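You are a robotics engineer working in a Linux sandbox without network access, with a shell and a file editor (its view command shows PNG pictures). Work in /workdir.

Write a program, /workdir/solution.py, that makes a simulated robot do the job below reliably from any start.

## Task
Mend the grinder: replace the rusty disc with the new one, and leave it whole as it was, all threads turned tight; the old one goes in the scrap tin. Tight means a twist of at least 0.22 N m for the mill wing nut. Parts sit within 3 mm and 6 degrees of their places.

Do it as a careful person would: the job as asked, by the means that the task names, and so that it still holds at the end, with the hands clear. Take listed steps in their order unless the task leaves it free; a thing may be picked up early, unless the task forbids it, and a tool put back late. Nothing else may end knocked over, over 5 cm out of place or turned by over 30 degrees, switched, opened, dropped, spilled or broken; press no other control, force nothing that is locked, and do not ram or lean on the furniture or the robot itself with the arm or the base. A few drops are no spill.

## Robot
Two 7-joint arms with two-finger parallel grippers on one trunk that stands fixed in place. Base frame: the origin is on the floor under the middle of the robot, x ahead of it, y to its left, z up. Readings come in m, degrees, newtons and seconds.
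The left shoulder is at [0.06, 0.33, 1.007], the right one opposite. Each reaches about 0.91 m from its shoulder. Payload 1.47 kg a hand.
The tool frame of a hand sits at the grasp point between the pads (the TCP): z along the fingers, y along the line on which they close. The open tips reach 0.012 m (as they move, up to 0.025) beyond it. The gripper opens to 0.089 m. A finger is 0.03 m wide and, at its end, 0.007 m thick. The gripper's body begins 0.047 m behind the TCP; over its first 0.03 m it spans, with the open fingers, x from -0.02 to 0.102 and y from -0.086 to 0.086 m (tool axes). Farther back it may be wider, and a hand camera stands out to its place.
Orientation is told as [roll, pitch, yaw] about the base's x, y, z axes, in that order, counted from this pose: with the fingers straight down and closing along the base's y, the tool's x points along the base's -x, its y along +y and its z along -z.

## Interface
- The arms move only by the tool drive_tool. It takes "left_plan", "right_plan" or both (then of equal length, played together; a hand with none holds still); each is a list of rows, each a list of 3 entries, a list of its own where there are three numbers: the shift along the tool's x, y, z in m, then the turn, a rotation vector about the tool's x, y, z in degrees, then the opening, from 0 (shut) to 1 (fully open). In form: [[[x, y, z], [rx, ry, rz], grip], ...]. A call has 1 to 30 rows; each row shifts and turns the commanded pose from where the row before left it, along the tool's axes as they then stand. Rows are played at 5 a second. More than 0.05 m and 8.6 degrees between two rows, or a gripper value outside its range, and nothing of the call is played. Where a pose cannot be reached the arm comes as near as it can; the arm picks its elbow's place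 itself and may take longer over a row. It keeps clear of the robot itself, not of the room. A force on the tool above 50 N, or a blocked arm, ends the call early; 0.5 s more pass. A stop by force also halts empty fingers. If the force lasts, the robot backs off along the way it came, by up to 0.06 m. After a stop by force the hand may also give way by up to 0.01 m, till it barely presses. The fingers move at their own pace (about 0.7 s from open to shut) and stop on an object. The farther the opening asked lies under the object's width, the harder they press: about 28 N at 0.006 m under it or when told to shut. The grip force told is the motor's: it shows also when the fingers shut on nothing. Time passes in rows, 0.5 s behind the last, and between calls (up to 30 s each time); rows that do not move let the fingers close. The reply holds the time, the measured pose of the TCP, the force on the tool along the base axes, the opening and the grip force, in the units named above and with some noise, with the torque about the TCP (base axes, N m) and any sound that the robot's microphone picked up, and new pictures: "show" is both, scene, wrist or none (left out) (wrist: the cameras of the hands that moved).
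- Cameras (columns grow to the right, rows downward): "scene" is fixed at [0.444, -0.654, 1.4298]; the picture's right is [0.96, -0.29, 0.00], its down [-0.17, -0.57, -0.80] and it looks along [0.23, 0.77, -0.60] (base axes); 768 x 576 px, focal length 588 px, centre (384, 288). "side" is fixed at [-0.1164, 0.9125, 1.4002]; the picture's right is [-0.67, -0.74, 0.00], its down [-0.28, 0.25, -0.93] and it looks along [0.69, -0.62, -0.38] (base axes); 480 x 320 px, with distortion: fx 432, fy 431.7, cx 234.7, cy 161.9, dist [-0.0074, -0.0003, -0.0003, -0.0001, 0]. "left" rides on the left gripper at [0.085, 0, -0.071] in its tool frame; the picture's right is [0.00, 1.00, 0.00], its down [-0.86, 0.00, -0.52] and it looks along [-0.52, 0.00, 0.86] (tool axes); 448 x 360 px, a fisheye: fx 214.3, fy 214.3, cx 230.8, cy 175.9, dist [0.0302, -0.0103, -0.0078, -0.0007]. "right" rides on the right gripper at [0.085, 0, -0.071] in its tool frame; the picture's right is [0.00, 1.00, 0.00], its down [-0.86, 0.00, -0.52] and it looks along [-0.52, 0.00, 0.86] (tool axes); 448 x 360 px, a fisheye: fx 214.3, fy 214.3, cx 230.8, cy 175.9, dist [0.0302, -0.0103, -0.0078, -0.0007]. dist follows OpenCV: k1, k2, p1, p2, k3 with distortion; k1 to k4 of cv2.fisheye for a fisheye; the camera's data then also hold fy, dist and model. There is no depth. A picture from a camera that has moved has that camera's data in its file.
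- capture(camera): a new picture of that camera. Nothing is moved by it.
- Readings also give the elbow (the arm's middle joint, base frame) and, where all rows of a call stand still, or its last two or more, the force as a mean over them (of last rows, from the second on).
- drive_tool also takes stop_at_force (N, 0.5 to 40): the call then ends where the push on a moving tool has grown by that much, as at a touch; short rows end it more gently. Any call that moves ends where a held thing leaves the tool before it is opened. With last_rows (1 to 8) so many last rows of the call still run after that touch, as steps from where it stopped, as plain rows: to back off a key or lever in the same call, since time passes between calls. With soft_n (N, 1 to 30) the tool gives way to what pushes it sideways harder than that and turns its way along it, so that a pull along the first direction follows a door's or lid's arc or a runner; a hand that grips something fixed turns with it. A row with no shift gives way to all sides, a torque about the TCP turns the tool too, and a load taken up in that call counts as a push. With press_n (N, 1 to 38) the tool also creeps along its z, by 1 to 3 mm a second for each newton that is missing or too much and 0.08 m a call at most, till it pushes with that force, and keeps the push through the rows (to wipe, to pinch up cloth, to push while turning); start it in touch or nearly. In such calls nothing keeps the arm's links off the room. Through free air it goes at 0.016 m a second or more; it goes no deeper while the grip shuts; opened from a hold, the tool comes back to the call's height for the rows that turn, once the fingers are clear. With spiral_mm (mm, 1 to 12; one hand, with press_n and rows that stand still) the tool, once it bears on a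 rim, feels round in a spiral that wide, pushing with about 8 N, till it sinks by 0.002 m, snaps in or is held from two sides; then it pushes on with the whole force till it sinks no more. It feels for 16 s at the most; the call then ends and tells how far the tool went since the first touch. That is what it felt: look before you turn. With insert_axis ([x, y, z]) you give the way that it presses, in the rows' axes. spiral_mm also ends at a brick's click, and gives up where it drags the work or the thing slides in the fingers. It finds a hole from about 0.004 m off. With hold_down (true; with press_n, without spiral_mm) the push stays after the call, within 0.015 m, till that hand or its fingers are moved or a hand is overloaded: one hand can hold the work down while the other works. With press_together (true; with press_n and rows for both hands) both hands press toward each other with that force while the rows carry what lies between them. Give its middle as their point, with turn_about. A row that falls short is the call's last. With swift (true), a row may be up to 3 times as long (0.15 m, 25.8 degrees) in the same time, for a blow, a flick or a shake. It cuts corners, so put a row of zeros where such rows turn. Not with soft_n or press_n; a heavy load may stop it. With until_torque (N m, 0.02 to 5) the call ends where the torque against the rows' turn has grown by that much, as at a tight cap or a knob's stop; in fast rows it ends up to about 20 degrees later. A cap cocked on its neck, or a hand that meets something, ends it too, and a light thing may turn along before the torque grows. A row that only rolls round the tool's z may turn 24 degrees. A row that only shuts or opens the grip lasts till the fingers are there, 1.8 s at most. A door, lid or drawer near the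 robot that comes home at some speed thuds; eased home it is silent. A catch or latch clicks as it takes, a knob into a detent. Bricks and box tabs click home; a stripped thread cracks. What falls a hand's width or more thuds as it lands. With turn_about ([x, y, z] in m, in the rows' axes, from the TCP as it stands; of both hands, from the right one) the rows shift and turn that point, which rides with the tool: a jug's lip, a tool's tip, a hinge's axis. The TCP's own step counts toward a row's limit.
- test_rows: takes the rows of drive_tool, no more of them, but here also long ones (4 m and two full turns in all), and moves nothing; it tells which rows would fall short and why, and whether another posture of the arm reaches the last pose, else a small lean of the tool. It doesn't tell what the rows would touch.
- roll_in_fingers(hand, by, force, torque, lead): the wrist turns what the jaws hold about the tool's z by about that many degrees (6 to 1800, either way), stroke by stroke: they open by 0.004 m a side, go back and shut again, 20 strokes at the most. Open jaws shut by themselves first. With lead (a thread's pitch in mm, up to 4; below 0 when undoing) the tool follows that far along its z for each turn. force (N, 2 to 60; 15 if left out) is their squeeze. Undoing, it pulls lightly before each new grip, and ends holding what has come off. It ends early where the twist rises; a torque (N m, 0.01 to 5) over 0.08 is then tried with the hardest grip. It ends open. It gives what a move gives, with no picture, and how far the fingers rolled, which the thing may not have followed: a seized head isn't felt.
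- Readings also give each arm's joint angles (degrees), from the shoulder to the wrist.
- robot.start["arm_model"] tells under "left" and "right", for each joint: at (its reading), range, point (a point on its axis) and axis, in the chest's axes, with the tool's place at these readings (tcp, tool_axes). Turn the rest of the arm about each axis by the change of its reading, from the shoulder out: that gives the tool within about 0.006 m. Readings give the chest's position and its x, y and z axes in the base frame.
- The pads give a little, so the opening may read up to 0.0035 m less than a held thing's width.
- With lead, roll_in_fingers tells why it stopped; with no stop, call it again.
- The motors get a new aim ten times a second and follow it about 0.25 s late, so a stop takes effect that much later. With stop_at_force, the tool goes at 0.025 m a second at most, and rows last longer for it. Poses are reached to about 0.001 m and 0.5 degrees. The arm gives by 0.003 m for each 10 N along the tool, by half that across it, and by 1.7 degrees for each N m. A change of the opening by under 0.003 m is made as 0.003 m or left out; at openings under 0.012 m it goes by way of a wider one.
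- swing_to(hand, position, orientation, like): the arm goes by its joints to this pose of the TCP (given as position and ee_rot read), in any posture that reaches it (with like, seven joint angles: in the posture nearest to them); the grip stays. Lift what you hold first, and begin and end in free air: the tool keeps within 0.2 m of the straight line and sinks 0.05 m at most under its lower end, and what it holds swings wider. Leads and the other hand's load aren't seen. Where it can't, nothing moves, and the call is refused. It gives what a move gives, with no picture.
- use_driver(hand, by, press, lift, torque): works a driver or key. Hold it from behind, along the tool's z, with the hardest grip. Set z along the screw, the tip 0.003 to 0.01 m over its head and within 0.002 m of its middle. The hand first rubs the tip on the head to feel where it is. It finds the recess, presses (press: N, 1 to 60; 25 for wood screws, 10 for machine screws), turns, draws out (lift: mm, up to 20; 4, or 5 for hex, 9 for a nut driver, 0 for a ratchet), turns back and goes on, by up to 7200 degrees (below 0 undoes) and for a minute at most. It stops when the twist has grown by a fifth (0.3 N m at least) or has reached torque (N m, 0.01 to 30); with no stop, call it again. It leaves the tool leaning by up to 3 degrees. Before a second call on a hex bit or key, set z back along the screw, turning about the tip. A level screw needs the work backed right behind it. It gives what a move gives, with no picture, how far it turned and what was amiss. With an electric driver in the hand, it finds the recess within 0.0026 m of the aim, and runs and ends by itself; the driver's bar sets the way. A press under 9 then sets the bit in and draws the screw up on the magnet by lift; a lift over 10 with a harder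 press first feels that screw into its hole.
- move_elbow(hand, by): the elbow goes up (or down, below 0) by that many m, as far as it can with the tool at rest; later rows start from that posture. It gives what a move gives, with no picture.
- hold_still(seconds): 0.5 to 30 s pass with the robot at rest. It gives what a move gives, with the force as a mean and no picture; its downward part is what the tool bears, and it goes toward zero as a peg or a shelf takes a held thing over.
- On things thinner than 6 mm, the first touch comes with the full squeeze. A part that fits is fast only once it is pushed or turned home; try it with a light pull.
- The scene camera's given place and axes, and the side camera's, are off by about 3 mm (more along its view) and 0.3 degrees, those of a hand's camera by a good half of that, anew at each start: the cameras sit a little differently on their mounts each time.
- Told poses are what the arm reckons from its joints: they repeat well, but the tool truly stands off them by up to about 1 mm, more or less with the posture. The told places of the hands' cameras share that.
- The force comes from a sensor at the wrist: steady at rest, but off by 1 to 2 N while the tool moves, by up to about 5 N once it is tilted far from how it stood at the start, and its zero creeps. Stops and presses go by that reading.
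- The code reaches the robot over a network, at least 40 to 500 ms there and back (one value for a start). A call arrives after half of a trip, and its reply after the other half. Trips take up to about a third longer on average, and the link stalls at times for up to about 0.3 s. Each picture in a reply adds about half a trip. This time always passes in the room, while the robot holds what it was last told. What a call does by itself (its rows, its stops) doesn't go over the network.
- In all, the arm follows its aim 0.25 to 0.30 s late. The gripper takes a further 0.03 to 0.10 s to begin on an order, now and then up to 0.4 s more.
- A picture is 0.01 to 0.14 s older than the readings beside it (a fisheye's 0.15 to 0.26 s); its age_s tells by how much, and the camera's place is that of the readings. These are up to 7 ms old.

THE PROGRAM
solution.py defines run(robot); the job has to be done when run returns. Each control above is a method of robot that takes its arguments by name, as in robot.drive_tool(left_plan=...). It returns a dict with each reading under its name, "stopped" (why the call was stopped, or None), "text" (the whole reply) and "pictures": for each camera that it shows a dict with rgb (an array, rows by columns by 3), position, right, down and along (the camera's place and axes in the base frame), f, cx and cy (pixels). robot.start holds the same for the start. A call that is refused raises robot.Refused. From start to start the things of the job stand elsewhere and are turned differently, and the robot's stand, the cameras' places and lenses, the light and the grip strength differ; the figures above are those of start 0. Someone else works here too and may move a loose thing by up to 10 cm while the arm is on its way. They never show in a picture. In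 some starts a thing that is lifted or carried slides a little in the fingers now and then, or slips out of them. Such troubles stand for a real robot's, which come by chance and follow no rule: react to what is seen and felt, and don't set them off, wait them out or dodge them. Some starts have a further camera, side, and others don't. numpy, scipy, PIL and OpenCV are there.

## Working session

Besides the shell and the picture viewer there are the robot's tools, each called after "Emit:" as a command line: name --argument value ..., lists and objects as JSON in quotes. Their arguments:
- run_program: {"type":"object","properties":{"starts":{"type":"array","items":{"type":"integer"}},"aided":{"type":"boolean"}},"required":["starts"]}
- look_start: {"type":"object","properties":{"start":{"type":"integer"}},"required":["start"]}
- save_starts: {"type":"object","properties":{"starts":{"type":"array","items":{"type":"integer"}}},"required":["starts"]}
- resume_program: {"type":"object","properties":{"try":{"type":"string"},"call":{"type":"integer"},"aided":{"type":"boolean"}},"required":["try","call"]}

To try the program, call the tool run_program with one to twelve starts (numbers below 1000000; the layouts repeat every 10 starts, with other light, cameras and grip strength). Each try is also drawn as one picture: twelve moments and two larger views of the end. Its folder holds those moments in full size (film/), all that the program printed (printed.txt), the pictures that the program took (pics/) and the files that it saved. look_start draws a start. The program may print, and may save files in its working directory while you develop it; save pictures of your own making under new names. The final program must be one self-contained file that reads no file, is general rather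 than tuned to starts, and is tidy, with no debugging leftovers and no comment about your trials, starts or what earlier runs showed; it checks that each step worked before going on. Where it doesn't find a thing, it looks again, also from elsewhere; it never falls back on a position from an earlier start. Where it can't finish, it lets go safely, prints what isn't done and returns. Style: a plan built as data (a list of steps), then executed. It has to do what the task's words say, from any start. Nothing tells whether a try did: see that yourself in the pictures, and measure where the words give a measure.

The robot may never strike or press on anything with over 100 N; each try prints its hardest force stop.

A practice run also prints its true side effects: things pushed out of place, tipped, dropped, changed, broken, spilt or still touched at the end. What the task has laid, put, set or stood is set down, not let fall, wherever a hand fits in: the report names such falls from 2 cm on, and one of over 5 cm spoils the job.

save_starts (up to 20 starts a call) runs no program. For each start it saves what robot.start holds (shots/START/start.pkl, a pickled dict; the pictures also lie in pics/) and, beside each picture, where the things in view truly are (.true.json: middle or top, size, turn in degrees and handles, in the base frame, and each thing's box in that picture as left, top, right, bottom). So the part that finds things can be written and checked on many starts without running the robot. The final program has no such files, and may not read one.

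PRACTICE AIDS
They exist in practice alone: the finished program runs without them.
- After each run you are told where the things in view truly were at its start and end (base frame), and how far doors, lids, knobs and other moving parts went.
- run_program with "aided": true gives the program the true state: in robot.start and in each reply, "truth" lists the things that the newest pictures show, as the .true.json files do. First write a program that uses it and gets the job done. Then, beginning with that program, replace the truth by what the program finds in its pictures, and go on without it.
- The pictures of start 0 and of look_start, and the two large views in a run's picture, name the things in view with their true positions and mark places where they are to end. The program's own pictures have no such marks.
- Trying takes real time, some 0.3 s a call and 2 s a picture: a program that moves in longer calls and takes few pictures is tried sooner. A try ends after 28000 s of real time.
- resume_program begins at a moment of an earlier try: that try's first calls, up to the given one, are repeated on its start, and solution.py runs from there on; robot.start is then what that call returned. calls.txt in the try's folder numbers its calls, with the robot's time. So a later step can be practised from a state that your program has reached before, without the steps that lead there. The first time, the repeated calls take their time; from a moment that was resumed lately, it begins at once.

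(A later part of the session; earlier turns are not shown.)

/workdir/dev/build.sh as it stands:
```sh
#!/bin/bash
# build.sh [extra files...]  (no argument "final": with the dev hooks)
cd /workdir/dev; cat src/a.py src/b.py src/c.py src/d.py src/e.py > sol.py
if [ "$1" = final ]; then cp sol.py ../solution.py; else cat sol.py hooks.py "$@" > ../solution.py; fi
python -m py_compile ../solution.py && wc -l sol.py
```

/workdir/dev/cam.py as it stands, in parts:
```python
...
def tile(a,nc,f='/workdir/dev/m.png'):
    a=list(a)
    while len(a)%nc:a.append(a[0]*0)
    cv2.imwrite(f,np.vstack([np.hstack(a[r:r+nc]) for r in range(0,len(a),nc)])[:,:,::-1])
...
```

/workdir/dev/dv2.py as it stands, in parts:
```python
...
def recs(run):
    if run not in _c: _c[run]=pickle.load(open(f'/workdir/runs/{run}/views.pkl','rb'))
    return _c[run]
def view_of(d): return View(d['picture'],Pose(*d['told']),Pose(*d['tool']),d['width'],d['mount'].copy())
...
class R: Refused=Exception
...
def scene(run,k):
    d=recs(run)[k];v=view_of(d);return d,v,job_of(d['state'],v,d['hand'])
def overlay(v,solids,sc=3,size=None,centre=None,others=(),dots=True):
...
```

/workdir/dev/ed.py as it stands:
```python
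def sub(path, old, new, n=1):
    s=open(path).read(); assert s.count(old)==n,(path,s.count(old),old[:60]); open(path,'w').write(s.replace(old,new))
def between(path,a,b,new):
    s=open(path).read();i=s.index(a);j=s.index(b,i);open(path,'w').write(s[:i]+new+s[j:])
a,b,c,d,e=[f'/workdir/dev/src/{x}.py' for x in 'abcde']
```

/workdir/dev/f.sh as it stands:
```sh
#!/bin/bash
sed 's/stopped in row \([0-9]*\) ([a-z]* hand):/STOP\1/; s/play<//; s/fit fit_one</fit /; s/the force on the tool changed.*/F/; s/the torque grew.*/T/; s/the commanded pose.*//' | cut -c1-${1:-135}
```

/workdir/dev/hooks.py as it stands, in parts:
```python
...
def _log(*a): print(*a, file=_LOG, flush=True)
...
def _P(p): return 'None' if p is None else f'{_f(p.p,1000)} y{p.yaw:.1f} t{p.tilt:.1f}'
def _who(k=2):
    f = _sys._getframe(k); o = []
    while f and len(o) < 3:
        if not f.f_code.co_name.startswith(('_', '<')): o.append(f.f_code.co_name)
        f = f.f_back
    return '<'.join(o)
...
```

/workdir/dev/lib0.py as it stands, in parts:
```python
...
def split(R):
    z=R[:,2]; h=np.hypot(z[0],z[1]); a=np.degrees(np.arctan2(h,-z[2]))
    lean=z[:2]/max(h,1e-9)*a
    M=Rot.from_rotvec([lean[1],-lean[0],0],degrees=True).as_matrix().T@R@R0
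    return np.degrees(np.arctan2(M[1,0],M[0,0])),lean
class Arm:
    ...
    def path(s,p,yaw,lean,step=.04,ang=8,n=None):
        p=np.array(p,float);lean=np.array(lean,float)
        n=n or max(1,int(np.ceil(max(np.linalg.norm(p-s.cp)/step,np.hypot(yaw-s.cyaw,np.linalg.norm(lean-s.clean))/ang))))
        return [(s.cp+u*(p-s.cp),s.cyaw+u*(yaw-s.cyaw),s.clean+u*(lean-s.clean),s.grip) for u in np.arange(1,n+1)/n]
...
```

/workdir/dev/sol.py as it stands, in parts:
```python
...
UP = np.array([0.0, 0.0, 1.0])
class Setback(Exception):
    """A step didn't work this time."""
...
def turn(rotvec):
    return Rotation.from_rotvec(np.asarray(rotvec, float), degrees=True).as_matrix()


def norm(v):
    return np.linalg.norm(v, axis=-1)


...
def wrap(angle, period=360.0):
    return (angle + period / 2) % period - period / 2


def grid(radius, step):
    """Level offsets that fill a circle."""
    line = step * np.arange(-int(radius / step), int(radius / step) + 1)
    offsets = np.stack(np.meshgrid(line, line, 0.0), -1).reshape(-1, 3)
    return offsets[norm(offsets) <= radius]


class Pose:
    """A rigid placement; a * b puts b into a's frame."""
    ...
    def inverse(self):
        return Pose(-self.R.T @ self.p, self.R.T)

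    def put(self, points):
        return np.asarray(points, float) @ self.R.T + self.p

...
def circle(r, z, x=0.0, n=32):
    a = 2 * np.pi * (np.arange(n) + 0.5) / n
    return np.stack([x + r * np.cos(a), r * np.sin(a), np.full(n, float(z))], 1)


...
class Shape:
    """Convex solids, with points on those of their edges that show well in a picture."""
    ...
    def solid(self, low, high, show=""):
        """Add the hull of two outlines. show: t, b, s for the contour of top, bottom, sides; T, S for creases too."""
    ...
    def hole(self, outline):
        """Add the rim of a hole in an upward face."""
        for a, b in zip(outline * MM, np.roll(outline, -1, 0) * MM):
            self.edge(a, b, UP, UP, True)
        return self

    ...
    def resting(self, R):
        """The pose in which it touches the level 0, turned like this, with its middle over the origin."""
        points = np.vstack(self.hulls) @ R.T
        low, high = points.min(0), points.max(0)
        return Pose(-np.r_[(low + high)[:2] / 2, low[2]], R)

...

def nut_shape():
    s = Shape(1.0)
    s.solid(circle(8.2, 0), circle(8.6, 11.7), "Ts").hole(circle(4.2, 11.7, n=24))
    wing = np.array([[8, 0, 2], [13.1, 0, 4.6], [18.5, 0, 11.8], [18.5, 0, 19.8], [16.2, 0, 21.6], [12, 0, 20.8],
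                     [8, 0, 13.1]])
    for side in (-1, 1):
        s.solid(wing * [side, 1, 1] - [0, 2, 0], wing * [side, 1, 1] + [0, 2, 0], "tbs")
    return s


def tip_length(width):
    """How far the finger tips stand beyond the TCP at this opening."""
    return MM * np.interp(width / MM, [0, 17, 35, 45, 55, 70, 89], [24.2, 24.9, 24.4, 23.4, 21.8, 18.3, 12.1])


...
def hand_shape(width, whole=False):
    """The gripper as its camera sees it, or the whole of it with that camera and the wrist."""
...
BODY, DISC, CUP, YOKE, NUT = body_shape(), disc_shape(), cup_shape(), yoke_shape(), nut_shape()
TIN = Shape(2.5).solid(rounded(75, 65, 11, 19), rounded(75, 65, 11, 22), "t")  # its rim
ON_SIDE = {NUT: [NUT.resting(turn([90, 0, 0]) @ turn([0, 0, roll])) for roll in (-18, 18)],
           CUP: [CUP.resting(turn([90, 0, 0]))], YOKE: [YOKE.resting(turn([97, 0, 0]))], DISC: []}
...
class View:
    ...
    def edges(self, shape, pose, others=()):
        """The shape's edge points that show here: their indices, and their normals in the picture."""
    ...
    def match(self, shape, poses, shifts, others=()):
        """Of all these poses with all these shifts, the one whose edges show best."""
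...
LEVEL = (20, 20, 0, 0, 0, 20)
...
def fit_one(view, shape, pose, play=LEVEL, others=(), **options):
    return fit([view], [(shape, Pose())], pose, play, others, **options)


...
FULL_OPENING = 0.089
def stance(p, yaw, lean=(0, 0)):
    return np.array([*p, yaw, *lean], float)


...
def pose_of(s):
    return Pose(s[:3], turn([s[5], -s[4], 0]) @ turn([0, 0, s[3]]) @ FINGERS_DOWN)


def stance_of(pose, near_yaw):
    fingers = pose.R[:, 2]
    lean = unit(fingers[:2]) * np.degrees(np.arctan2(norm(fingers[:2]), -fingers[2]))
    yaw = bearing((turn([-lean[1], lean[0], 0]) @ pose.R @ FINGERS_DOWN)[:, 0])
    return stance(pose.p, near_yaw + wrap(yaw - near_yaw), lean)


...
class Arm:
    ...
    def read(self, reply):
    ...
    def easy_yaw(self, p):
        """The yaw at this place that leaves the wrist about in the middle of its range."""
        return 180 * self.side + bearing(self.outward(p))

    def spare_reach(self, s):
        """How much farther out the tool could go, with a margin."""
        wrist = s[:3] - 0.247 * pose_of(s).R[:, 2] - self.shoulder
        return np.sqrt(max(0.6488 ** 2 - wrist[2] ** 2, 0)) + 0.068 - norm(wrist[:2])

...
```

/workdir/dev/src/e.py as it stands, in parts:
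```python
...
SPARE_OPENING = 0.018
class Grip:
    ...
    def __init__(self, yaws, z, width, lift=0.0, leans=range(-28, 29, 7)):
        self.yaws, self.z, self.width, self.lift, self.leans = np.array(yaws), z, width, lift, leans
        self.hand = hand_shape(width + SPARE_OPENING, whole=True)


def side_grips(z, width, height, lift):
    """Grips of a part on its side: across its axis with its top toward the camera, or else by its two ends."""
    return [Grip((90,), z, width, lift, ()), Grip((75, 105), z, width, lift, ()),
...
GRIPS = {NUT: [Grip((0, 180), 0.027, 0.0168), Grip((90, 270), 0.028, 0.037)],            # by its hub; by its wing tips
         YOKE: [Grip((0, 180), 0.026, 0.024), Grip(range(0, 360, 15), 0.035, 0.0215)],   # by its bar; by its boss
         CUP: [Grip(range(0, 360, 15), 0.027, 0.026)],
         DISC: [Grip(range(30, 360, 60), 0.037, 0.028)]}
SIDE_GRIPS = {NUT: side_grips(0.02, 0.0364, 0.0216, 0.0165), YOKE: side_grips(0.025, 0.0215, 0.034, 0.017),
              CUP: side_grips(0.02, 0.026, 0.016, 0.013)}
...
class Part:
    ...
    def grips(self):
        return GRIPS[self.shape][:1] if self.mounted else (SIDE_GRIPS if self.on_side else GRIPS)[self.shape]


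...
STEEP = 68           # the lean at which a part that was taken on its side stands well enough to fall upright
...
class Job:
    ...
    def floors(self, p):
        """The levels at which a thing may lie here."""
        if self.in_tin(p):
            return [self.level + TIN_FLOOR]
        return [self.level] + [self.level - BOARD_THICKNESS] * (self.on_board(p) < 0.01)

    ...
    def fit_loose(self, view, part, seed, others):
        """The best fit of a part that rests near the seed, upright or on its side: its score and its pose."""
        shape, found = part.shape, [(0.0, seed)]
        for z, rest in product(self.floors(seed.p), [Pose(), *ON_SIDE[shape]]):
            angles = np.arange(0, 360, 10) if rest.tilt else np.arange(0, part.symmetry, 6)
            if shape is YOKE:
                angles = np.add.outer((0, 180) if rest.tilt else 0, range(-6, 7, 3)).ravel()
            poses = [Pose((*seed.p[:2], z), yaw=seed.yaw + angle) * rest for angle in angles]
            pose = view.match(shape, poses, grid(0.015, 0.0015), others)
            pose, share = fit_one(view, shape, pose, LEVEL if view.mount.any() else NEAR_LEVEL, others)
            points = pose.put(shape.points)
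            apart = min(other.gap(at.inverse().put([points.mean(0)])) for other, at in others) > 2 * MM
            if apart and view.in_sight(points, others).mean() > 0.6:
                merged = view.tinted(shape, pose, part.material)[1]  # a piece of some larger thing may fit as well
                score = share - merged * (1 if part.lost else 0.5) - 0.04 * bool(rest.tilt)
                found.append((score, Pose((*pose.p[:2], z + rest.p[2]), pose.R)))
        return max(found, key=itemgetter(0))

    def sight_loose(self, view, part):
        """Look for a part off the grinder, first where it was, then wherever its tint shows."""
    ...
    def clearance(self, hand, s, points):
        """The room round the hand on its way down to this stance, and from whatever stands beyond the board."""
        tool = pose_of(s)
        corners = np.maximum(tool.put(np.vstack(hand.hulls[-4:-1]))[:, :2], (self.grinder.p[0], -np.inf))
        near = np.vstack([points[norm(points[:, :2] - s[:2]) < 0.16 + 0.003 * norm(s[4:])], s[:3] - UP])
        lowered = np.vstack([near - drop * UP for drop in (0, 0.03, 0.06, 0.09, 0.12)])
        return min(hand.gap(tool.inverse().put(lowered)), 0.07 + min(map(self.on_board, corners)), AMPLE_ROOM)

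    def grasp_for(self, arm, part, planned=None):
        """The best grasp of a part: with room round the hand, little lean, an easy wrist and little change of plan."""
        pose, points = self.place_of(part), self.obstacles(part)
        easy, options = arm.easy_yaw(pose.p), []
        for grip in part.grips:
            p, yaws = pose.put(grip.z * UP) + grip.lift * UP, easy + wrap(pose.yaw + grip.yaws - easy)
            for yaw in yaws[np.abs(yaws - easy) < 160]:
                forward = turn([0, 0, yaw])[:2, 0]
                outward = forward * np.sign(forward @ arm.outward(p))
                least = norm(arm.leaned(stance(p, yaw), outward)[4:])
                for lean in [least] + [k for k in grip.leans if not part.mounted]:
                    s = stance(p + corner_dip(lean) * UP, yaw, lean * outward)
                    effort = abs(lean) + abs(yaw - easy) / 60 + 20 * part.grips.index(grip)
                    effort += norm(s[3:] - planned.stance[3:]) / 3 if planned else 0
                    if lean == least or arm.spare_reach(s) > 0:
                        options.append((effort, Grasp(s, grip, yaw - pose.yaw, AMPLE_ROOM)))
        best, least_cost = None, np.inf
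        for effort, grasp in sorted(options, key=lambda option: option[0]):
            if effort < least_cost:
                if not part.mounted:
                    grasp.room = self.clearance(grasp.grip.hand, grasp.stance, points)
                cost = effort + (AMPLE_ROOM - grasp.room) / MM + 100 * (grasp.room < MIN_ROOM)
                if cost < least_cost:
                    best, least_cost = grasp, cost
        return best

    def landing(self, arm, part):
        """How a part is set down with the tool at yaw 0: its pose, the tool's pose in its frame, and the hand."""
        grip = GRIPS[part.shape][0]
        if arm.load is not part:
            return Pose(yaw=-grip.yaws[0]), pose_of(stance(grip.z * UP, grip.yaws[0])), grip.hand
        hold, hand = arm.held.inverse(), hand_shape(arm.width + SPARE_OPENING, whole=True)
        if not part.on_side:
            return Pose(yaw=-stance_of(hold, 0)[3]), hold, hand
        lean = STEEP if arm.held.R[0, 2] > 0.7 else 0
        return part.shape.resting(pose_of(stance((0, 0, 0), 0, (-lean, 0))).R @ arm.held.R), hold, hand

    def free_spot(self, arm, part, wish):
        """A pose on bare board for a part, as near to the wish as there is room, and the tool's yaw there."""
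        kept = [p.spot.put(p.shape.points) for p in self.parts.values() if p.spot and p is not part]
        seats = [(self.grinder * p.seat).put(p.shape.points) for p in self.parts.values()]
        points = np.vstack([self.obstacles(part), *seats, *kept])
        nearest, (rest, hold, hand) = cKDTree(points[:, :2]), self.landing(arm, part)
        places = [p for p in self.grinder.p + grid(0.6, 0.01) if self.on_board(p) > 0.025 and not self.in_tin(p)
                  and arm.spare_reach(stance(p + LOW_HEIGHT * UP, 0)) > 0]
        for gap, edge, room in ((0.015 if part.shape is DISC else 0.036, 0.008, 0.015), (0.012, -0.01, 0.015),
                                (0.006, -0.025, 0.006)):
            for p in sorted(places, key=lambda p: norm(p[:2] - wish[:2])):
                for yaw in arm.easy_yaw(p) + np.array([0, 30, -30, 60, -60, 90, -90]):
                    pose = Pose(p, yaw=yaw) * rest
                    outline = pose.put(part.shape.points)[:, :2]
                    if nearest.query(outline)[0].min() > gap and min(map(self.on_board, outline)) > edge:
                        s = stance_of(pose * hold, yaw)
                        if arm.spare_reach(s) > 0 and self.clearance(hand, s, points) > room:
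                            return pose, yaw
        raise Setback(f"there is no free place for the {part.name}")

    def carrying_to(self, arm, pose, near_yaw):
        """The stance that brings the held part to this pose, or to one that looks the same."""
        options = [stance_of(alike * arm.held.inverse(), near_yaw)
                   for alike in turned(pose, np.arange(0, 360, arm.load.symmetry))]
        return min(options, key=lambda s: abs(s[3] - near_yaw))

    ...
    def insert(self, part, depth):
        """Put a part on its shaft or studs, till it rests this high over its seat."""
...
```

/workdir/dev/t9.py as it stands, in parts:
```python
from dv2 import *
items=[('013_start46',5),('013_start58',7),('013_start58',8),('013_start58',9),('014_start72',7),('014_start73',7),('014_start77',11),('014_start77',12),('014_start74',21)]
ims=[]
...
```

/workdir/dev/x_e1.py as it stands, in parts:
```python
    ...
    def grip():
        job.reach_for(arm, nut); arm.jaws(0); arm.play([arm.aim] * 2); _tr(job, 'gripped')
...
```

```bash
cd /workdir/dev; grep -v "fit_loose.*share 0.[0-5]" ../runs/018_start58/log.txt | ./f.sh 175 | sed -n 1,75p
```

```text
--- recover
1 189s l jaws<let_go n1 [715.5 209.0 924.9] y205 e[0.0 0.2 0.1][0.2 0.1 0.0] F[0.0 0.3 0.1] T-0.01 w18.0 
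2 190s l go<let_go n2 [715.6 209.1 957.2] y205 e[0.1 0.3 0.4][0.1 0.1 0.0] F[-0.1 0.4 0.5] T0.00 w18.0 
3 192s l go<travel n8 [716.1 208.6 925.1] y170 e[-0.2 0.1 -0.1][0.1 0.0 0.0] F[-0.2 0.2 0.4] T0.00 w18.0 
4 LOOK 0 search<find_part<recover
    fit sight_grinder<sight_part B [710.4 143.8 730.2] y-95.5 t0.0 share 0.86 moved [0.5 -0.5 0.0] ERR [0.4 -0.2 0.7] y0.5 t0
    fit sight_mounted<sight_part N [716.8 209.5 852.4] y25.2 t0.0 share 0.26 moved [0.0 0.0 -2.8] ERR [12.8 130.5 -3.6] y-58.8 t0
    fit fit_loose<sight_loose N [709.6 203.5 738.8] y-126.0 t90.0 share 0.62 moved [-2.1 -0.4 0.0] ERR [56.7 11.9 0.8] y-62.0 t90
5 198s l go<travel n9 [716.9 208.8 924.3] y270 e[0.6 0.3 -0.9][-0.0 0.0 0.0] F[-0.1 0.2 0.4] T0.00 w18.0 
6 LOOK 1 search<find_part<recover
    fit sight_grinder<sight_part B [710.2 143.5 730.2] y-95.5 t0.0 share 0.90 moved [-0.2 -0.3 0.0] ERR [0.2 -0.5 0.7] y0.5 t0
    fit sight_mounted<sight_part N [716.5 209.2 874.5] y-65.7 t0.0 share 0.25 moved [0.0 -0.0 0.3] ERR [12.5 130.2 18.5] y30.3 t0
    fit fit_loose<sight_loose N [716.8 202.8 738.8] y-4.6 t90.0 share 0.62 moved [-2.0 -3.0 0.0] ERR [71.9 -6.2 0.8] y59.4 t90
    fit fit_loose<sight_loose N [634.7 193.9 738.8] y110.5 t90.0 share 0.67 moved [2.4 -2.3 0.0] ERR [1.0 -0.3 0.8] y-5.5 t90
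=== take off the first wing nut (t=198, call 6)
7 205s l go<travel n15 [710.2 143.7 906.3] y84 e[0.0 0.2 0.1][-0.1 0.1 0.1] F[0.0 0.2 0.5] T0.00 w42.1 
8 LOOK 2 reach_for<slide_grinder<make_room
    fit sight_grinder<sight_part B [710.3 143.2 730.2] y-95.7 t0.0 share 0.90 moved [0.2 -0.3 0.0] ERR [0.3 -0.8 0.7] y0.3 t0
    fit sight_mounted<sight_part Y [710.5 143.3 848.5] y-95.7 t0.0 share 0.94 moved [0.1 0.0 0.3] ERR [0.5 -0.7 0.5] y0.3 t0
9 206s l go<reach_for n2 [709.6 143.2 899.1] y84 e[-0.7 -0.0 -0.1][0.1 0.1 0.1] F[-0.1 0.2 0.5] T0.00 w42.1 
10 208s l feel<reach_for n7 [709.9 143.3 873.5] y84 e[-0.4 0.1 -0.7][0.1 0.0 0.1] F[0.0 0.2 0.4] T0.01 w42.1 
11 209s l jaws<slide_grinder n1 [709.8 143.4 873.7] y84 e[-0.5 0.2 -0.5][0.1 0.0 0.1] F[-1.0 0.5 0.3] T0.01 w24.1 
12 214s l feel<slide_grinder n20 [681.6 79.2 874.1] y84 e[2.0 7.8 -0.1][-0.0 0.0 0.5] F[2.7 7.7 0.5] T-0.08 w24.1 
13 216s l jaws<let_go n1 [681.7 80.0 873.8] y84 e[2.1 8.6 -0.4][-0.0 0.0 0.0] F[-0.1 0.2 0.4] T-0.01 w42.5 
14 217s l go<let_go n2 [678.9 72.2 906.5] y84 e[-0.7 0.8 0.3][-0.0 0.1 -0.0] F[-0.4 0.3 0.2] T0.01 w42.5 
15 LOOK 3 slide_grinder<make_room<reach_for
    fit sight_grinder<slide_grinder B [682.5 80.2 730.2] y-96.2 t0.0 share 0.88 moved [-0.6 -0.5 0.0] ERR [-0.5 -0.8 0.7] y-0.2 t0
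16 224s l go<travel n24 [644.4 198.7 789.5] y290 e[-0.4 1.1 -0.7][-0.2 -0.4 -0.2] F[-0.1 0.1 0.5] T0.00 w39.6 
17 LOOK 4 reach_for<pick<take_off
    fit fit_loose<sight_loose N [634.5 194.0 738.8] y112.7 t90.0 share 0.76 moved [-0.2 0.2 0.0] ERR [0.7 1.3 0.8] y-3.3 t90
    fit fit_loose<sight_loose N [634.5 194.0 738.8] y112.8 t90.0 share 0.77 moved [-0.4 1.0 0.0] ERR [0.7 1.2 0.8] y-3.2 t90
18 228s l go<reach_for n2 [643.9 198.1 783.3] y293 e[-0.6 -0.1 0.1][-0.1 -0.3 -0.2] F[0.0 0.2 0.1] T-0.01 w39.6 
19 231s l feel<reach_for n7 [643.5 198.2 757.2] y293 e[-1.0 0.0 -1.0][-0.1 0.1 0.2] F[-0.3 0.4 0.1] T0.01 w39.6 
20 232s l jaws<take n1 [643.9 198.4 758.0] y293 e[-0.6 0.2 -0.2][-0.1 0.1 0.2] F[0.2 0.2 2.2] T0.00 w21.6 
21 233s l feel<take n2 [644.2 198.3 762.2] y293 e[-0.3 0.1 -1.0][-0.1 0.1 0.2] F[-0.3 0.4 -0.2] T0.00 w21.6 
22 238s l go<travel n22 [677.8 251.1 784.2] y173 e[-0.6 0.3 -1.2][0.2 0.0 -0.0] F[-0.1 0.2 0.3] T0.00 w21.6 
23 240s l go<set_down n2 [677.8 251.4 781.9] y173 e[-0.6 0.6 -0.5][0.2 0.0 -0.0] F[-0.3 0.2 0.5] T0.00 w21.6 
24 242s l feel<set_down n8 [677.9 251.2 761.5] y172 e[-0.5 0.4 9.1][-0.3 0.1 -0.0] F[-0.2 0.2 0.8] T-0.01 w21.6 STOP7 F
25 243s l jaws<let_go n1 [677.9 251.2 761.5] y172 e[0.0 0.0 0.0][0.0 0.0 0.0] F[-0.3 0.1 0.7] T0.00 w39.6 
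26 244s l go<let_go n2 [678.3 250.9 793.8] y172 e[0.4 -0.3 0.3][0.0 0.0 0.0] F[-0.1 0.3 0.4] T0.00 w39.6 
27 LOOK 5 set_down<pick<take_off
28 249s l go<travel n7 [683.3 261.1 925.4] y174 e[-0.1 -0.3 0.2][-0.1 -0.2 0.1] F[0.0 0.1 0.5] T-0.01 w39.6 
29 LOOK 6 search<find_part<set_down
    fit sight_grinder<sight_part B [682.9 80.0 730.2] y-96.0 t0.0 share 0.89 moved [0.5 -0.2 0.0] ERR [-0.1 -1.0 0.7] y-0.0 t0
    fit sight_mounted<sight_part N [689.9 145.6 854.5] y55.0 t0.0 share 0.34 moved [0.0 -0.0 -1.7] ERR [14.9 130.6 -1.5] y-29.0 t0
    fit fit_loose<sight_loose N [685.1 259.7 738.8] y-6.8 t90.0 share 0.71 moved [0.1 -0.1 0.0] ERR [0.8 -1.2 0.8] y-0.8 t90
    fit fit_loose<sight_loose N [685.0 259.7 738.8] y-6.7 t90.0 share 0.71 moved [1.3 -0.7 0.0] ERR [0.8 -1.2 0.8] y-0.7 t90
30 255s l go<travel n11 [684.2 249.0 787.2] y173 e[0.4 0.0 -0.1][0.1 -0.2 0.0] F[-0.1 0.1 1.0] T0.00 w39.6 
31 LOOK 7 reach_for<pick<take_off
    fit fit_loose<sight_loose N [685.8 259.5 738.8] y-6.6 t90.0 share 0.61 moved [0.7 -0.2 0.0] ERR [1.5 -1.4 0.8] y-0.6 t90
    fit fit_loose<sight_loose N [685.8 259.6 738.8] y-6.7 t90.0 share 0.62 moved [-0.5 -0.2 0.0] ERR [1.5 -1.4 0.8] y-0.7 t90
32 259s l go<reach_for n2 [684.5 248.9 780.2] y173 e[-0.0 0.1 -0.1][-0.0 -0.2 0.0] F[0.0 0.2 0.7] T0.00 w39.6 
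33 261s l feel<reach_for n7 [685.0 248.6 754.9] y173 e[0.5 -0.2 -0.4][-0.1 -0.2 0.0] F[-0.2 0.3 0.6] T0.00 w39.6 
34 262s l jaws<take n1 [684.9 249.0 755.0] y173 e[0.4 0.2 -0.3][-0.1 0.2 -0.2] F[-0.3 0.0 0.5] T0.01 w22.0 
35 263s l feel<take n2 [684.9 249.0 760.3] y173 e[0.4 0.2 0.0][-0.0 0.2 -0.2] F[0.0 0.4 0.2] T-0.01 w22.0 
36 264s l go<travel n2 [683.6 249.9 779.4] y173 e[0.3 -0.1 -0.6][0.0 0.4 0.1] F[-0.1 0.0 0.2] T0.00 w22.0 
37 266s l go<set_down n2 [683.5 249.7 777.7] y173 e[0.2 -0.3 0.7][0.0 0.1 0.1] F[0.0 0.1 0.2] T0.00 w22.0 
38 268s l feel<set_down n8 [684.0 249.6 755.0] y173 e[0.7 -0.4 8.0][0.1 0.0 0.1] F[-0.2 0.0 0.7] T0.00 w22.0 STOP8 F
39 269s l jaws<let_go n1 [684.0 249.7 754.9] y173 e[0.0 0.1 -0.1][0.0 0.0 0.0] F[0.0 0.0 0.7] T0.00 w40.3 
40 270s l go<let_go n2 [683.8 249.8 787.4] y173 e[-0.2 0.2 0.4][-0.1 0.1 -0.0] F[-0.5 0.0 0.6] T0.00 w40.3 
41 LOOK 8 set_down<pick<take_off
42 275s l go<travel n7 [684.9 261.4 924.8] y174 e[-0.1 1.0 -0.4][0.1 0.1 -0.2] F[-0.2 0.0 0.7] T0.00 w40.3 
43 LOOK 9 search<find_part<set_down
    fit sight_grinder<sight_part B [682.7 80.4 730.2] y-96.1 t0.0 share 0.89 moved [-0.2 0.4 0.0] ERR [-0.3 -0.6 0.7] y-0.1 t0
    fit sight_mounted<sight_part N [689.8 146.0 854.7] y12.3 t0.0 share 0.34 moved [0.1 -0.0 -0.5] ERR [14.8 131.0 -1.3] y-71.7 t0
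    fit fit_loose<sight_loose N [683.5 260.2 738.8] y-6.5 t90.0 share 0.79 moved [-0.0 -0.2 0.0] ERR [0.2 -0.7 0.8] y0.5 t90
44 279s l go<travel n11 [682.0 250.1 787.3] y174 e[-0.3 0.6 0.0][0.3 0.1 -0.2] F[-0.2 0.0 0.6] T0.00 w40.3 
45 LOOK 10 reach_for<pick<take_off
46 284s l go<travel n7 [683.1 260.6 925.9] y174 e[-0.4 0.4 0.7][0.1 0.0 0.1] F[-0.1 0.1 0.8] T0.01 w40.3 
47 LOOK 11 search<find_part<reach_for
    fit sight_grinder<sight_part B [682.8 80.5 730.2] y-96.1 t0.0 share 0.88 moved [0.1 0.1 0.0] ERR [-0.2 -0.5 0.7] y-0.1 t0
    fit sight_mounted<sight_part N [690.0 146.1 855.0] y11.4 t0.0 share 0.38 moved [0.1 -0.0 -1.2] ERR [15.0 131.1 -1.0] y-72.6 t0
    fit fit_loose<sight_loose N [683.8 260.6 738.8] y-6.3 t90.0 share 0.72 moved [0.3 0.4 0.0] ERR [0.6 -0.3 0.8] y0.7 t90
    fit fit_loose<sight_loose N [683.8 260.6 738.8] y-6.3 t90.0 share 0.72 moved [0.5 0.6 0.0] ERR [0.6 -0.3 0.8] y0.7 t90
    fit fit_loose<sight_loose N [667.8 -122.3 734.2] y92.2 t0.0 share 0.62 moved [2.5 -4.0 0.0] ERR [-7.2 -137.3 -121.8] y8.2 t0
```

```bash
cd /workdir/dev; cat > t14.py <<'E'
from dv2 import *
ims=[]
for run,k in [('017_start46',1),('018_start58',4),('018_start58',5),('018_start58',7)]:
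    d=recs(run)[k];v=view_of(d);f=max([f for f in d['fits'] if f[0]=='N'][:3],key=lambda f:f[4]*(f[3][2,2]<.5))
    for dots in (0,1):
        im=overlay(v,[(NUT,Pose(f[2],f[3]))],5,(330,330),dots=dots);cv2.putText(im,f'{run[-2:]}:{k} {f[4]:.2f} r{f[3][2,0]:.2f}',(5,20),0,.6,(255,255,0),2);ims.append(im)
tile(ims,4)
E
python t14.py
```

```text
(no output)
```

View /workdir/dev/m.png

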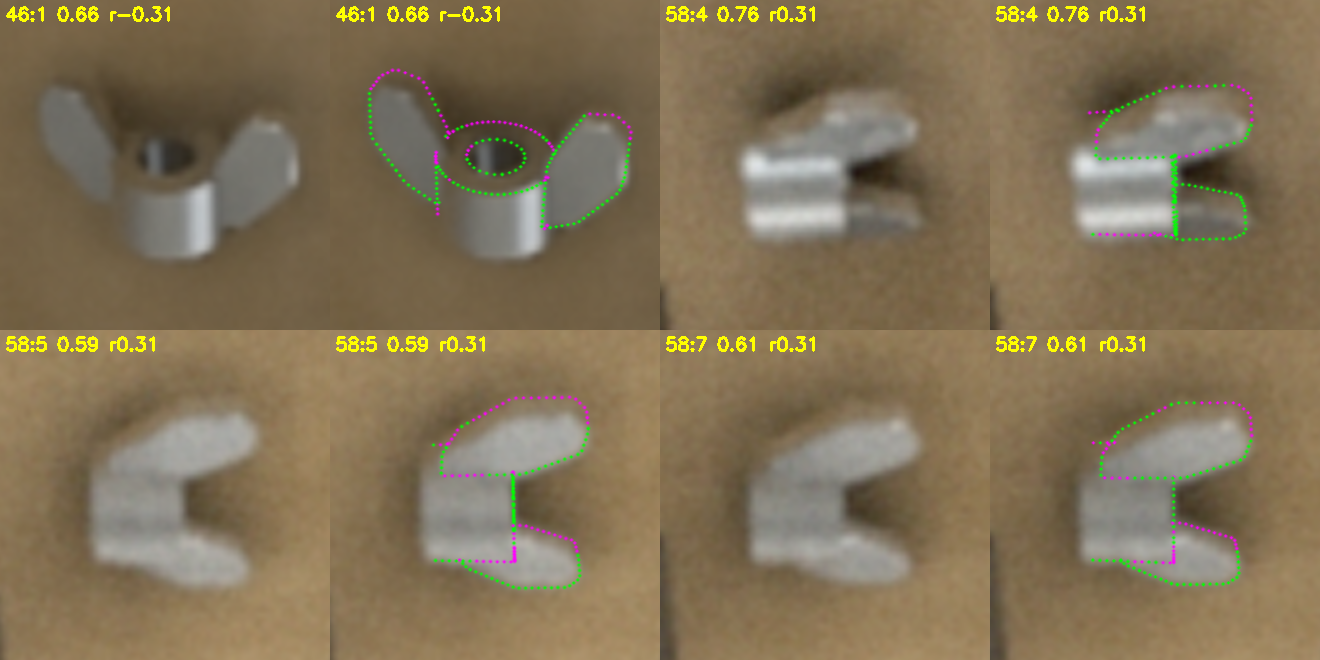

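```bash
cd /workdir/dev; cat > t15.py <<'E'
from dv2 import *
def nut(hub,wg,ymin,hole=True):
    s = Shape(1.0)
    s.solid(circle(8.2, 0), circle(8.6, 11.7), hub)
    if hole: s.hole(circle(4.2, 11.7, n=24))
    wing = np.array([[8, 0, 2], [13.1, 0, 4.6], [18.5, 0, 11.8], [18.5, 0, 19.8], [16.2, 0, 21.6], [12, 0, 20.8],[8, 0, 13.1]])
    for side in (-1, 1): s.solid(wing * [side, 1, 1] - [0, 2, 0], wing * [side, 1, 1] + [0, 2, 0], wg)
    s.edges=s.edges[s.edges[:,1]>ymin]
    return s
V={'old':NUT,'Tbs/T':nut('Tbs','T',-1),'Tb/T':nut('Tb','T',-1),'Tb/T/up':nut('Tb','T',0),'Tb/T/up/nohole':nut('Tb','T',0,False),'Tbs/T/up':nut('Tbs','T',0)}
items=[('017_start46',1),('017_start46',0),('013_start46',5),('013_start58',8),('013_start58',9),('014_start72',7),('014_start72',8),('014_start72',9),('014_start72',15),('014_start73',7),('014_start73',8),('014_start73',9)]+[('018_start58',k) for k in (1,4,5,6,7,8,9,10)]
up=[('017_start46',k) for k in (2,3,5)]+[('013_start42',k) for k in range(len(recs('013_start42'))) if any(f[0]=='N' and 'sight_loose' in f[5] for f in recs('013_start42')[k]['fits'])]
for name,S in V.items():
    A=[];B=[];U=[];E=[]
    for run,k in items+up:
        d,v,j=scene(run,k);T=[t for t in d['truth'] if 'nut' in t['name'] and t['centre'][2]<.76]
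        t=min(T,key=lambda t:norm(t['centre']-v.tool.p));res=[]
        others=[(BODY,j.grinder)]
        for rest in ON_SIDE[NUT]:
            poses=[Pose((*t['centre'][:2],j.level),yaw=a)*rest for a in range(0,360,10)]
            p,sh=fit_one(v,S,v.match(S,poses,grid(.015,.0015),others),LEVEL,others);res.append((sh,p))
        res.sort(key=lambda r:-r[0])
        if (run,k) in up: U.append(res[0][0]);continue
        p=res[0][1];A.append(res[0][0]);B.append(res[1][0]);E.append((round(norm((p.put([0,0,.011])-t['centre'])[:2])*1e3,1),round(wrap(p.yaw-t['yaw'],180))))
    print(name,'\n  best',np.array(A),'\n  2nd max',max(B),'upright as lying',np.array(U),'\n  err',np.array(E).T.tolist())
E
python t15.py
```

```text
old 
  best [0.65 0.8  0.83 0.73 0.9  0.91 0.7  0.79 0.82 0.82 0.73 0.72 0.68 0.75 0.58 0.71 0.62 0.59 0.79 0.54] 
  2nd max 0.7655172413793103 upright as lying [0.33 0.5  0.57 0.44 0.46 0.5  0.62 0.53 0.42] 
  err [[1.9, 1.5, 1.1, 1.3, 2.3, 0.8, 1.1, 1.4, 1.2, 0.7, 1.4, 1.1, 1.0, 1.4, 1.7, 1.5, 2.1, 1.9, 0.8, 1.5], [-3.0, -3.0, 0.0, -6.0, 1.0, -1.0, 3.0, -8.0, -1.0, 0.0, 2.0, 0.0, -5.0, -3.0, 0.0, -1.0, -1.0, -3.0, 0.0, -1.0]]
Tbs/T 
  best [0.73 0.84 0.84 0.74 0.92 0.89 0.86 0.7  0.81 0.71 0.74 0.79 0.76 0.69 0.69 0.78 0.68 0.66 0.75 0.59] 
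  2nd max 0.6932515337423313 upright as lying [0.46 0.34 0.32 0.44 0.37 0.36 0.54 0.34 0.34] 
  err [[1.8, 1.5, 1.7, 1.1, 2.2, 1.1, 0.8, 0.6, 0.8, 0.9, 2.6, 1.0, 0.6, 1.3, 2.0, 1.5, 2.0, 1.9, 1.6, 1.8], [-2.0, 1.0, 0.0, -3.0, 1.0, -2.0, 1.0, -7.0, -1.0, 1.0, 9.0, 1.0, -4.0, -4.0, 0.0, -2.0, -3.0, -1.0, -4.0, 0.0]]
Tb/T 
  best [0.73 0.83 0.85 0.55 0.93 0.92 0.86 0.68 0.81 0.74 0.78 0.8  0.5  0.73 0.7  0.82 0.67 0.71 0.76 0.64] 
  2nd max 0.722972972972973 upright as lying [0.44 0.32 0.35 0.43 0.4  0.37 0.55 0.27 0.31] 
  err [[1.9, 1.9, 1.9, 6.2, 2.2, 1.1, 0.8, 0.3, 0.8, 0.9, 1.7, 1.0, 6.2, 1.2, 2.0, 1.4, 2.1, 2.0, 1.5, 2.0], [-2.0, -2.0, -1.0, -62.0, 1.0, -2.0, 1.0, -6.0, -1.0, 1.0, 0.0, 1.0, -59.0, -4.0, -2.0, -2.0, -3.0, -1.0, -3.0, -2.0]]
Tb/T/up 
  best [0.82 0.9  0.92 0.8  0.93 0.89 0.71 0.76 0.86 0.8  0.86 0.76 0.85 0.76 0.74 0.79 0.72 0.76 0.8  0.65] 
  2nd max 0.7716535433070866 upright as lying [0.38 0.35 0.37 0.37 0.35 0.39 0.5  0.35 0.3 ] 
  err [[1.9, 1.9, 1.9, 1.0, 2.2, 0.8, 1.0, 0.4, 0.8, 0.9, 1.7, 1.4, 0.6, 1.2, 2.0, 1.5, 2.1, 2.0, 1.4, 2.0], [-2.0, -1.0, -1.0, -3.0, 1.0, -1.0, 3.0, -6.0, -1.0, 1.0, 0.0, 0.0, -4.0, -4.0, -2.0, -1.0, -3.0, -1.0, -1.0, -1.0]]
Tb/T/up/nohole 
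  best [0.8  0.91 0.94 0.85 0.89 0.89 0.71 0.81 0.87 0.8  0.85 0.77 0.88 0.78 0.74 0.79 0.72 0.76 0.8  0.65] 
  2nd max 0.7716535433070866 upright as lying [0.38 0.36 0.37 0.38 0.35 0.39 0.52 0.39 0.37] 
  err [[1.8, 2.0, 2.0, 1.1, 2.0, 0.8, 1.0, 0.4, 0.8, 0.9, 1.8, 1.1, 0.8, 1.1, 2.0, 1.5, 2.1, 2.0, 1.4, 2.0], [-2.0, -1.0, 0.0, -2.0, 1.0, -1.0, 3.0, -6.0, -1.0, 1.0, -1.0, 2.0, -3.0, -4.0, -2.0, -1.0, -3.0, -1.0, -1.0, -1.0]]
Tbs/T/up 
  best [0.78 0.89 0.9  0.79 0.91 0.92 0.73 0.78 0.83 0.74 0.74 0.75 0.85 0.72 0.71 0.74 0.75 0.72 0.76 0.62] 
  2nd max 0.7555555555555555 upright as lying [0.35 0.42 0.31 0.44 0.38 0.36 0.53 0.36 0.38] 
  err [[1.8, 1.6, 1.7, 1.0, 2.2, 0.9, 1.0, 0.8, 0.8, 0.9, 2.6, 1.4, 0.6, 1.3, 2.0, 1.5, 2.0, 1.9, 1.6, 1.8], [-2.0, 1.0, 0.0, -3.0, 1.0, -1.0, 3.0, -7.0, -2.0, 1.0, 8.0, 0.0, -4.0, -4.0, 0.0, -1.0, -2.0, -1.0, -4.0, 0.0]]
```

```bash
cd /workdir/dev; python - <<'E'
from ed import *
between(b,'def nut_shape():','def tip_length','''def nut_shape(on_side=False):
    s = Shape(1.0)
    s.solid(circle(8.2, 0), circle(8.6, 11.7), "Tb" if on_side else "Ts").hole(circle(4.2, 11.7, n=24))
    wing = np.array([[8, 0, 2], [13.1, 0, 4.6], [18.5, 0, 11.8], [18.5, 0, 19.8], [16.2, 0, 21.6], [12, 0, 20.8],
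                     [8, 0, 13.1]])
    for side in (-1, 1):
        s.solid(wing * [side, 1, 1] - [0, 2, 0], wing * [side, 1, 1] + [0, 2, 0], "T" if on_side else "tbs")
    if on_side:  # only the upper edges show then, as the rest mirrors the board
        s.edges = s.edges[s.edges[:, 1] > 0]
    return s


''')
s=open(b).read();i=s.index('ON_SIDE = ');open(b,'w').write(s[:i]+'''# The ways in which a part can lie on its side: [(shape to look for, pose)].
ON_SIDE = {NUT: [(nut_shape(True), NUT.resting(turn([90, 0, 0]) @ turn([0, 0, roll]))) for roll in (-18, 18)],
           CUP: [(CUP, CUP.resting(turn([90, 0, 0])))], YOKE: [(YOKE, YOKE.resting(turn([97, 0, 0])))], DISC: []}


''')
sub(e,'''        shape, found = part.shape, [(0.0, seed)]
        for z, rest in product(self.floors(seed.p), [Pose(), *ON_SIDE[shape]]):''','''        found = [(0.0, seed)]
        for z, (shape, rest) in product(self.floors(seed.p), [(part.shape, Pose()), *ON_SIDE[part.shape]]):''')
sub(e,'''        self.hand = hand_shape(width + SPARE_OPENING, whole=True)
''','''        self.hand = hand_shape(width + SPARE_OPENING, whole=True)

    def point(self, pose):
        return pose.put(self.z * UP) + self.lift * UP
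''')
sub(e,'''p, yaws = pose.put(grip.z * UP) + grip.lift * UP, easy''','''p, yaws = grip.point(pose), easy''')
between(e,'    def landing(','    def free_spot(','''    def landing(self, arm, part):
        """How a part is set down with the tool at yaw 0: its pose, and the holds [(hand, tool)] that need room there.

        A part on its side is stood up if the hold allows it, and else laid where the next hold will allow it.
        """
        best = (SIDE_GRIPS if part.on_side and arm.load is part else GRIPS)[part.shape][0]

        def best_hold(pose):
            return best.hand, pose_of(stance(best.point(pose), pose.yaw + best.yaws[0]))

        if arm.load is not part:
            rest = Pose(yaw=-best.yaws[0])
            return rest, [best_hold(rest)]
        rights = part.on_side and arm.held.R[0, 2] > 0.7
        if part.on_side:
            rest = part.shape.resting(pose_of(stance((0, 0, 0), 0, (-STEEP * rights, 0))).R @ arm.held.R)
        else:
            rest = Pose(yaw=-stance_of(arm.held.inverse(), 0)[3])
        holds = [(hand_shape(arm.width + SPARE_OPENING, whole=True), rest * arm.held.inverse())]
        return rest, holds + [best_hold(rest)] * bool(part.on_side and not rights)

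''')
sub(e,'''        nearest, (rest, hold, hand) = cKDTree(points[:, :2]), self.landing(arm, part)
''','''        nearest, (rest, holds) = cKDTree(points[:, :2]), self.landing(arm, part)
''')
between(e,'                for yaw in arm.easy_yaw(p) + np.array([0, 30','        raise Setback(f"there is no free place','''                easy = arm.easy_yaw(p)
                for yaw in easy + np.array([0, 30, -30, 60, -60, 90, -90]):
                    spot = Pose(p, yaw=yaw)
                    outline = (spot * rest).put(part.shape.points)[:, :2]
                    if nearest.query(outline)[0].min() > gap and min(map(self.on_board, outline)) > edge:
                        stances = [(hand, stance_of(spot * tool, yaw)) for hand, tool in holds]
                        if all(abs(s[3] - easy) < 155 and arm.spare_reach(s) > 0
                               and self.clearance(hand, s, points) > room for hand, s in stances):
                            return spot * rest, yaw
''')
E
./build.sh x_res.py; python - <<'E'
import sys;sys.path.insert(0,'/workdir/dev')
from dv2 import *
import time
d,v,j=scene('018_start58',7);n=j.parts['first wing nut'];print(j.sight_loose(v,n),n.pose.p,n.pose.yaw,n.on_side)
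a=j.left;g=j.grasp_for(a,n);print(g.stance,g.room,n.grips.index(g.grip))
a.tool=pose_of(g.stance);a.load=n;a.held=a.tool.inverse()*n.pose;a.width=g.grip.width
t=time.time();p,y=j.free_spot(a,n,j.parking);print(p.p,p.yaw,p.tilt,y,time.time()-t);a.load=None;n.pose=p
g=j.grasp_for(a,n);print(g.stance,g.room,n.grips.index(g.grip))
a.tool=pose_of(g.stance);a.load=n;a.held=a.tool.inverse()*n.pose;a.width=g.grip.width
t=time.time();p,y=j.free_spot(a,n,j.parking);print(p.p,p.yaw,p.tilt,y,time.time()-t,j.carrying_to(a,p,y))
E
```

```text
1435 sol.py
True [0.69 0.26 0.74] -8.813124366035522 True
[  0.68   0.25   0.76 171.19   0.    -0.  ] 0.02 2
[0.68 0.26 0.74] 83.69019818095859 89.99999999999999 263.6901981809586 0.24007701873779297
[  0.7    0.26   0.76 173.69   0.    -0.  ] 0.02 0
[0.61 0.22 0.73] 125.51535176136878 21.999999999999947 198.74988313056542 0.428790807723999 [  0.6    0.22   0.76 198.75  64.39  21.86]
```

```bash
cd /workdir/dev; cat > x_drop2.py <<'E'

# ---- drop test: open the fingers during some carries, then let the real recovery work
_rng = None; _done = set(); _ALT = None; _P_DROP = dict(nut=.6, yoke=.4, cup=.5, disc=.2)
_travel = Job.travel
def _travel2(s, arm, goal):
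    global _rng, _ALT
    if _rng is None:
        _rng = np.random.default_rng(int(abs(s.left.tool_in_camera.p[0] * 1e9 + s.left.aim[:3].sum() * 1e7)) % 2**31 + 7); _ALT = _rng.random() < .35; _log('ALT', _ALT)
    part = arm.load
    key = part and (part.name, 'insert' in _who(2))
    if not part or key in _done: return _travel(s, arm, goal)
    _done.add(key)
    if _rng.random() > _P_DROP[part.name.split()[-1]]: return _travel(s, arm, goal)
    real = arm.robot; k = int(_rng.integers(1, 6)); w = min(1, (arm.width + .012) / FULL_OPENING)
    class _R:
        def drive_tool(_, **kw):
            rows = kw[arm.hand + '_plan']; rows = rows[:k + 3]; n = len(rows)
            for r in rows[min(k, n - 1):]: r[2] = w
            real.drive_tool(**{arm.hand + '_plan': rows})
            r = real.drive_tool(**{arm.hand + '_plan': [[[0, 0, 0], [0, 0, 0], 0]]}); r['stopped'] = 'test drop'
            return r
    arm.robot = _R()
    try: _travel(s, arm, goal)
    finally:
        arm.robot = real; real.capture(camera='scene'); name = part.name.replace('first ', '').replace('second ', '')
        _log('DROP', part.name, key[1], 'row', k, 'grinder', _P(s.grinder), [(t['centre'], t['yaw'], t.get('tilt')) for t in _S['truth'] if name in t['name']])
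Job.travel = _travel2
_grips = Part.grips.fget
Part.grips = property(lambda p: _grips(p)[::-1] if _ALT and not p.mounted and not p.on_side else _grips(p))
E
./build.sh x_drop2.py
```

```text
1435 sol.py
```

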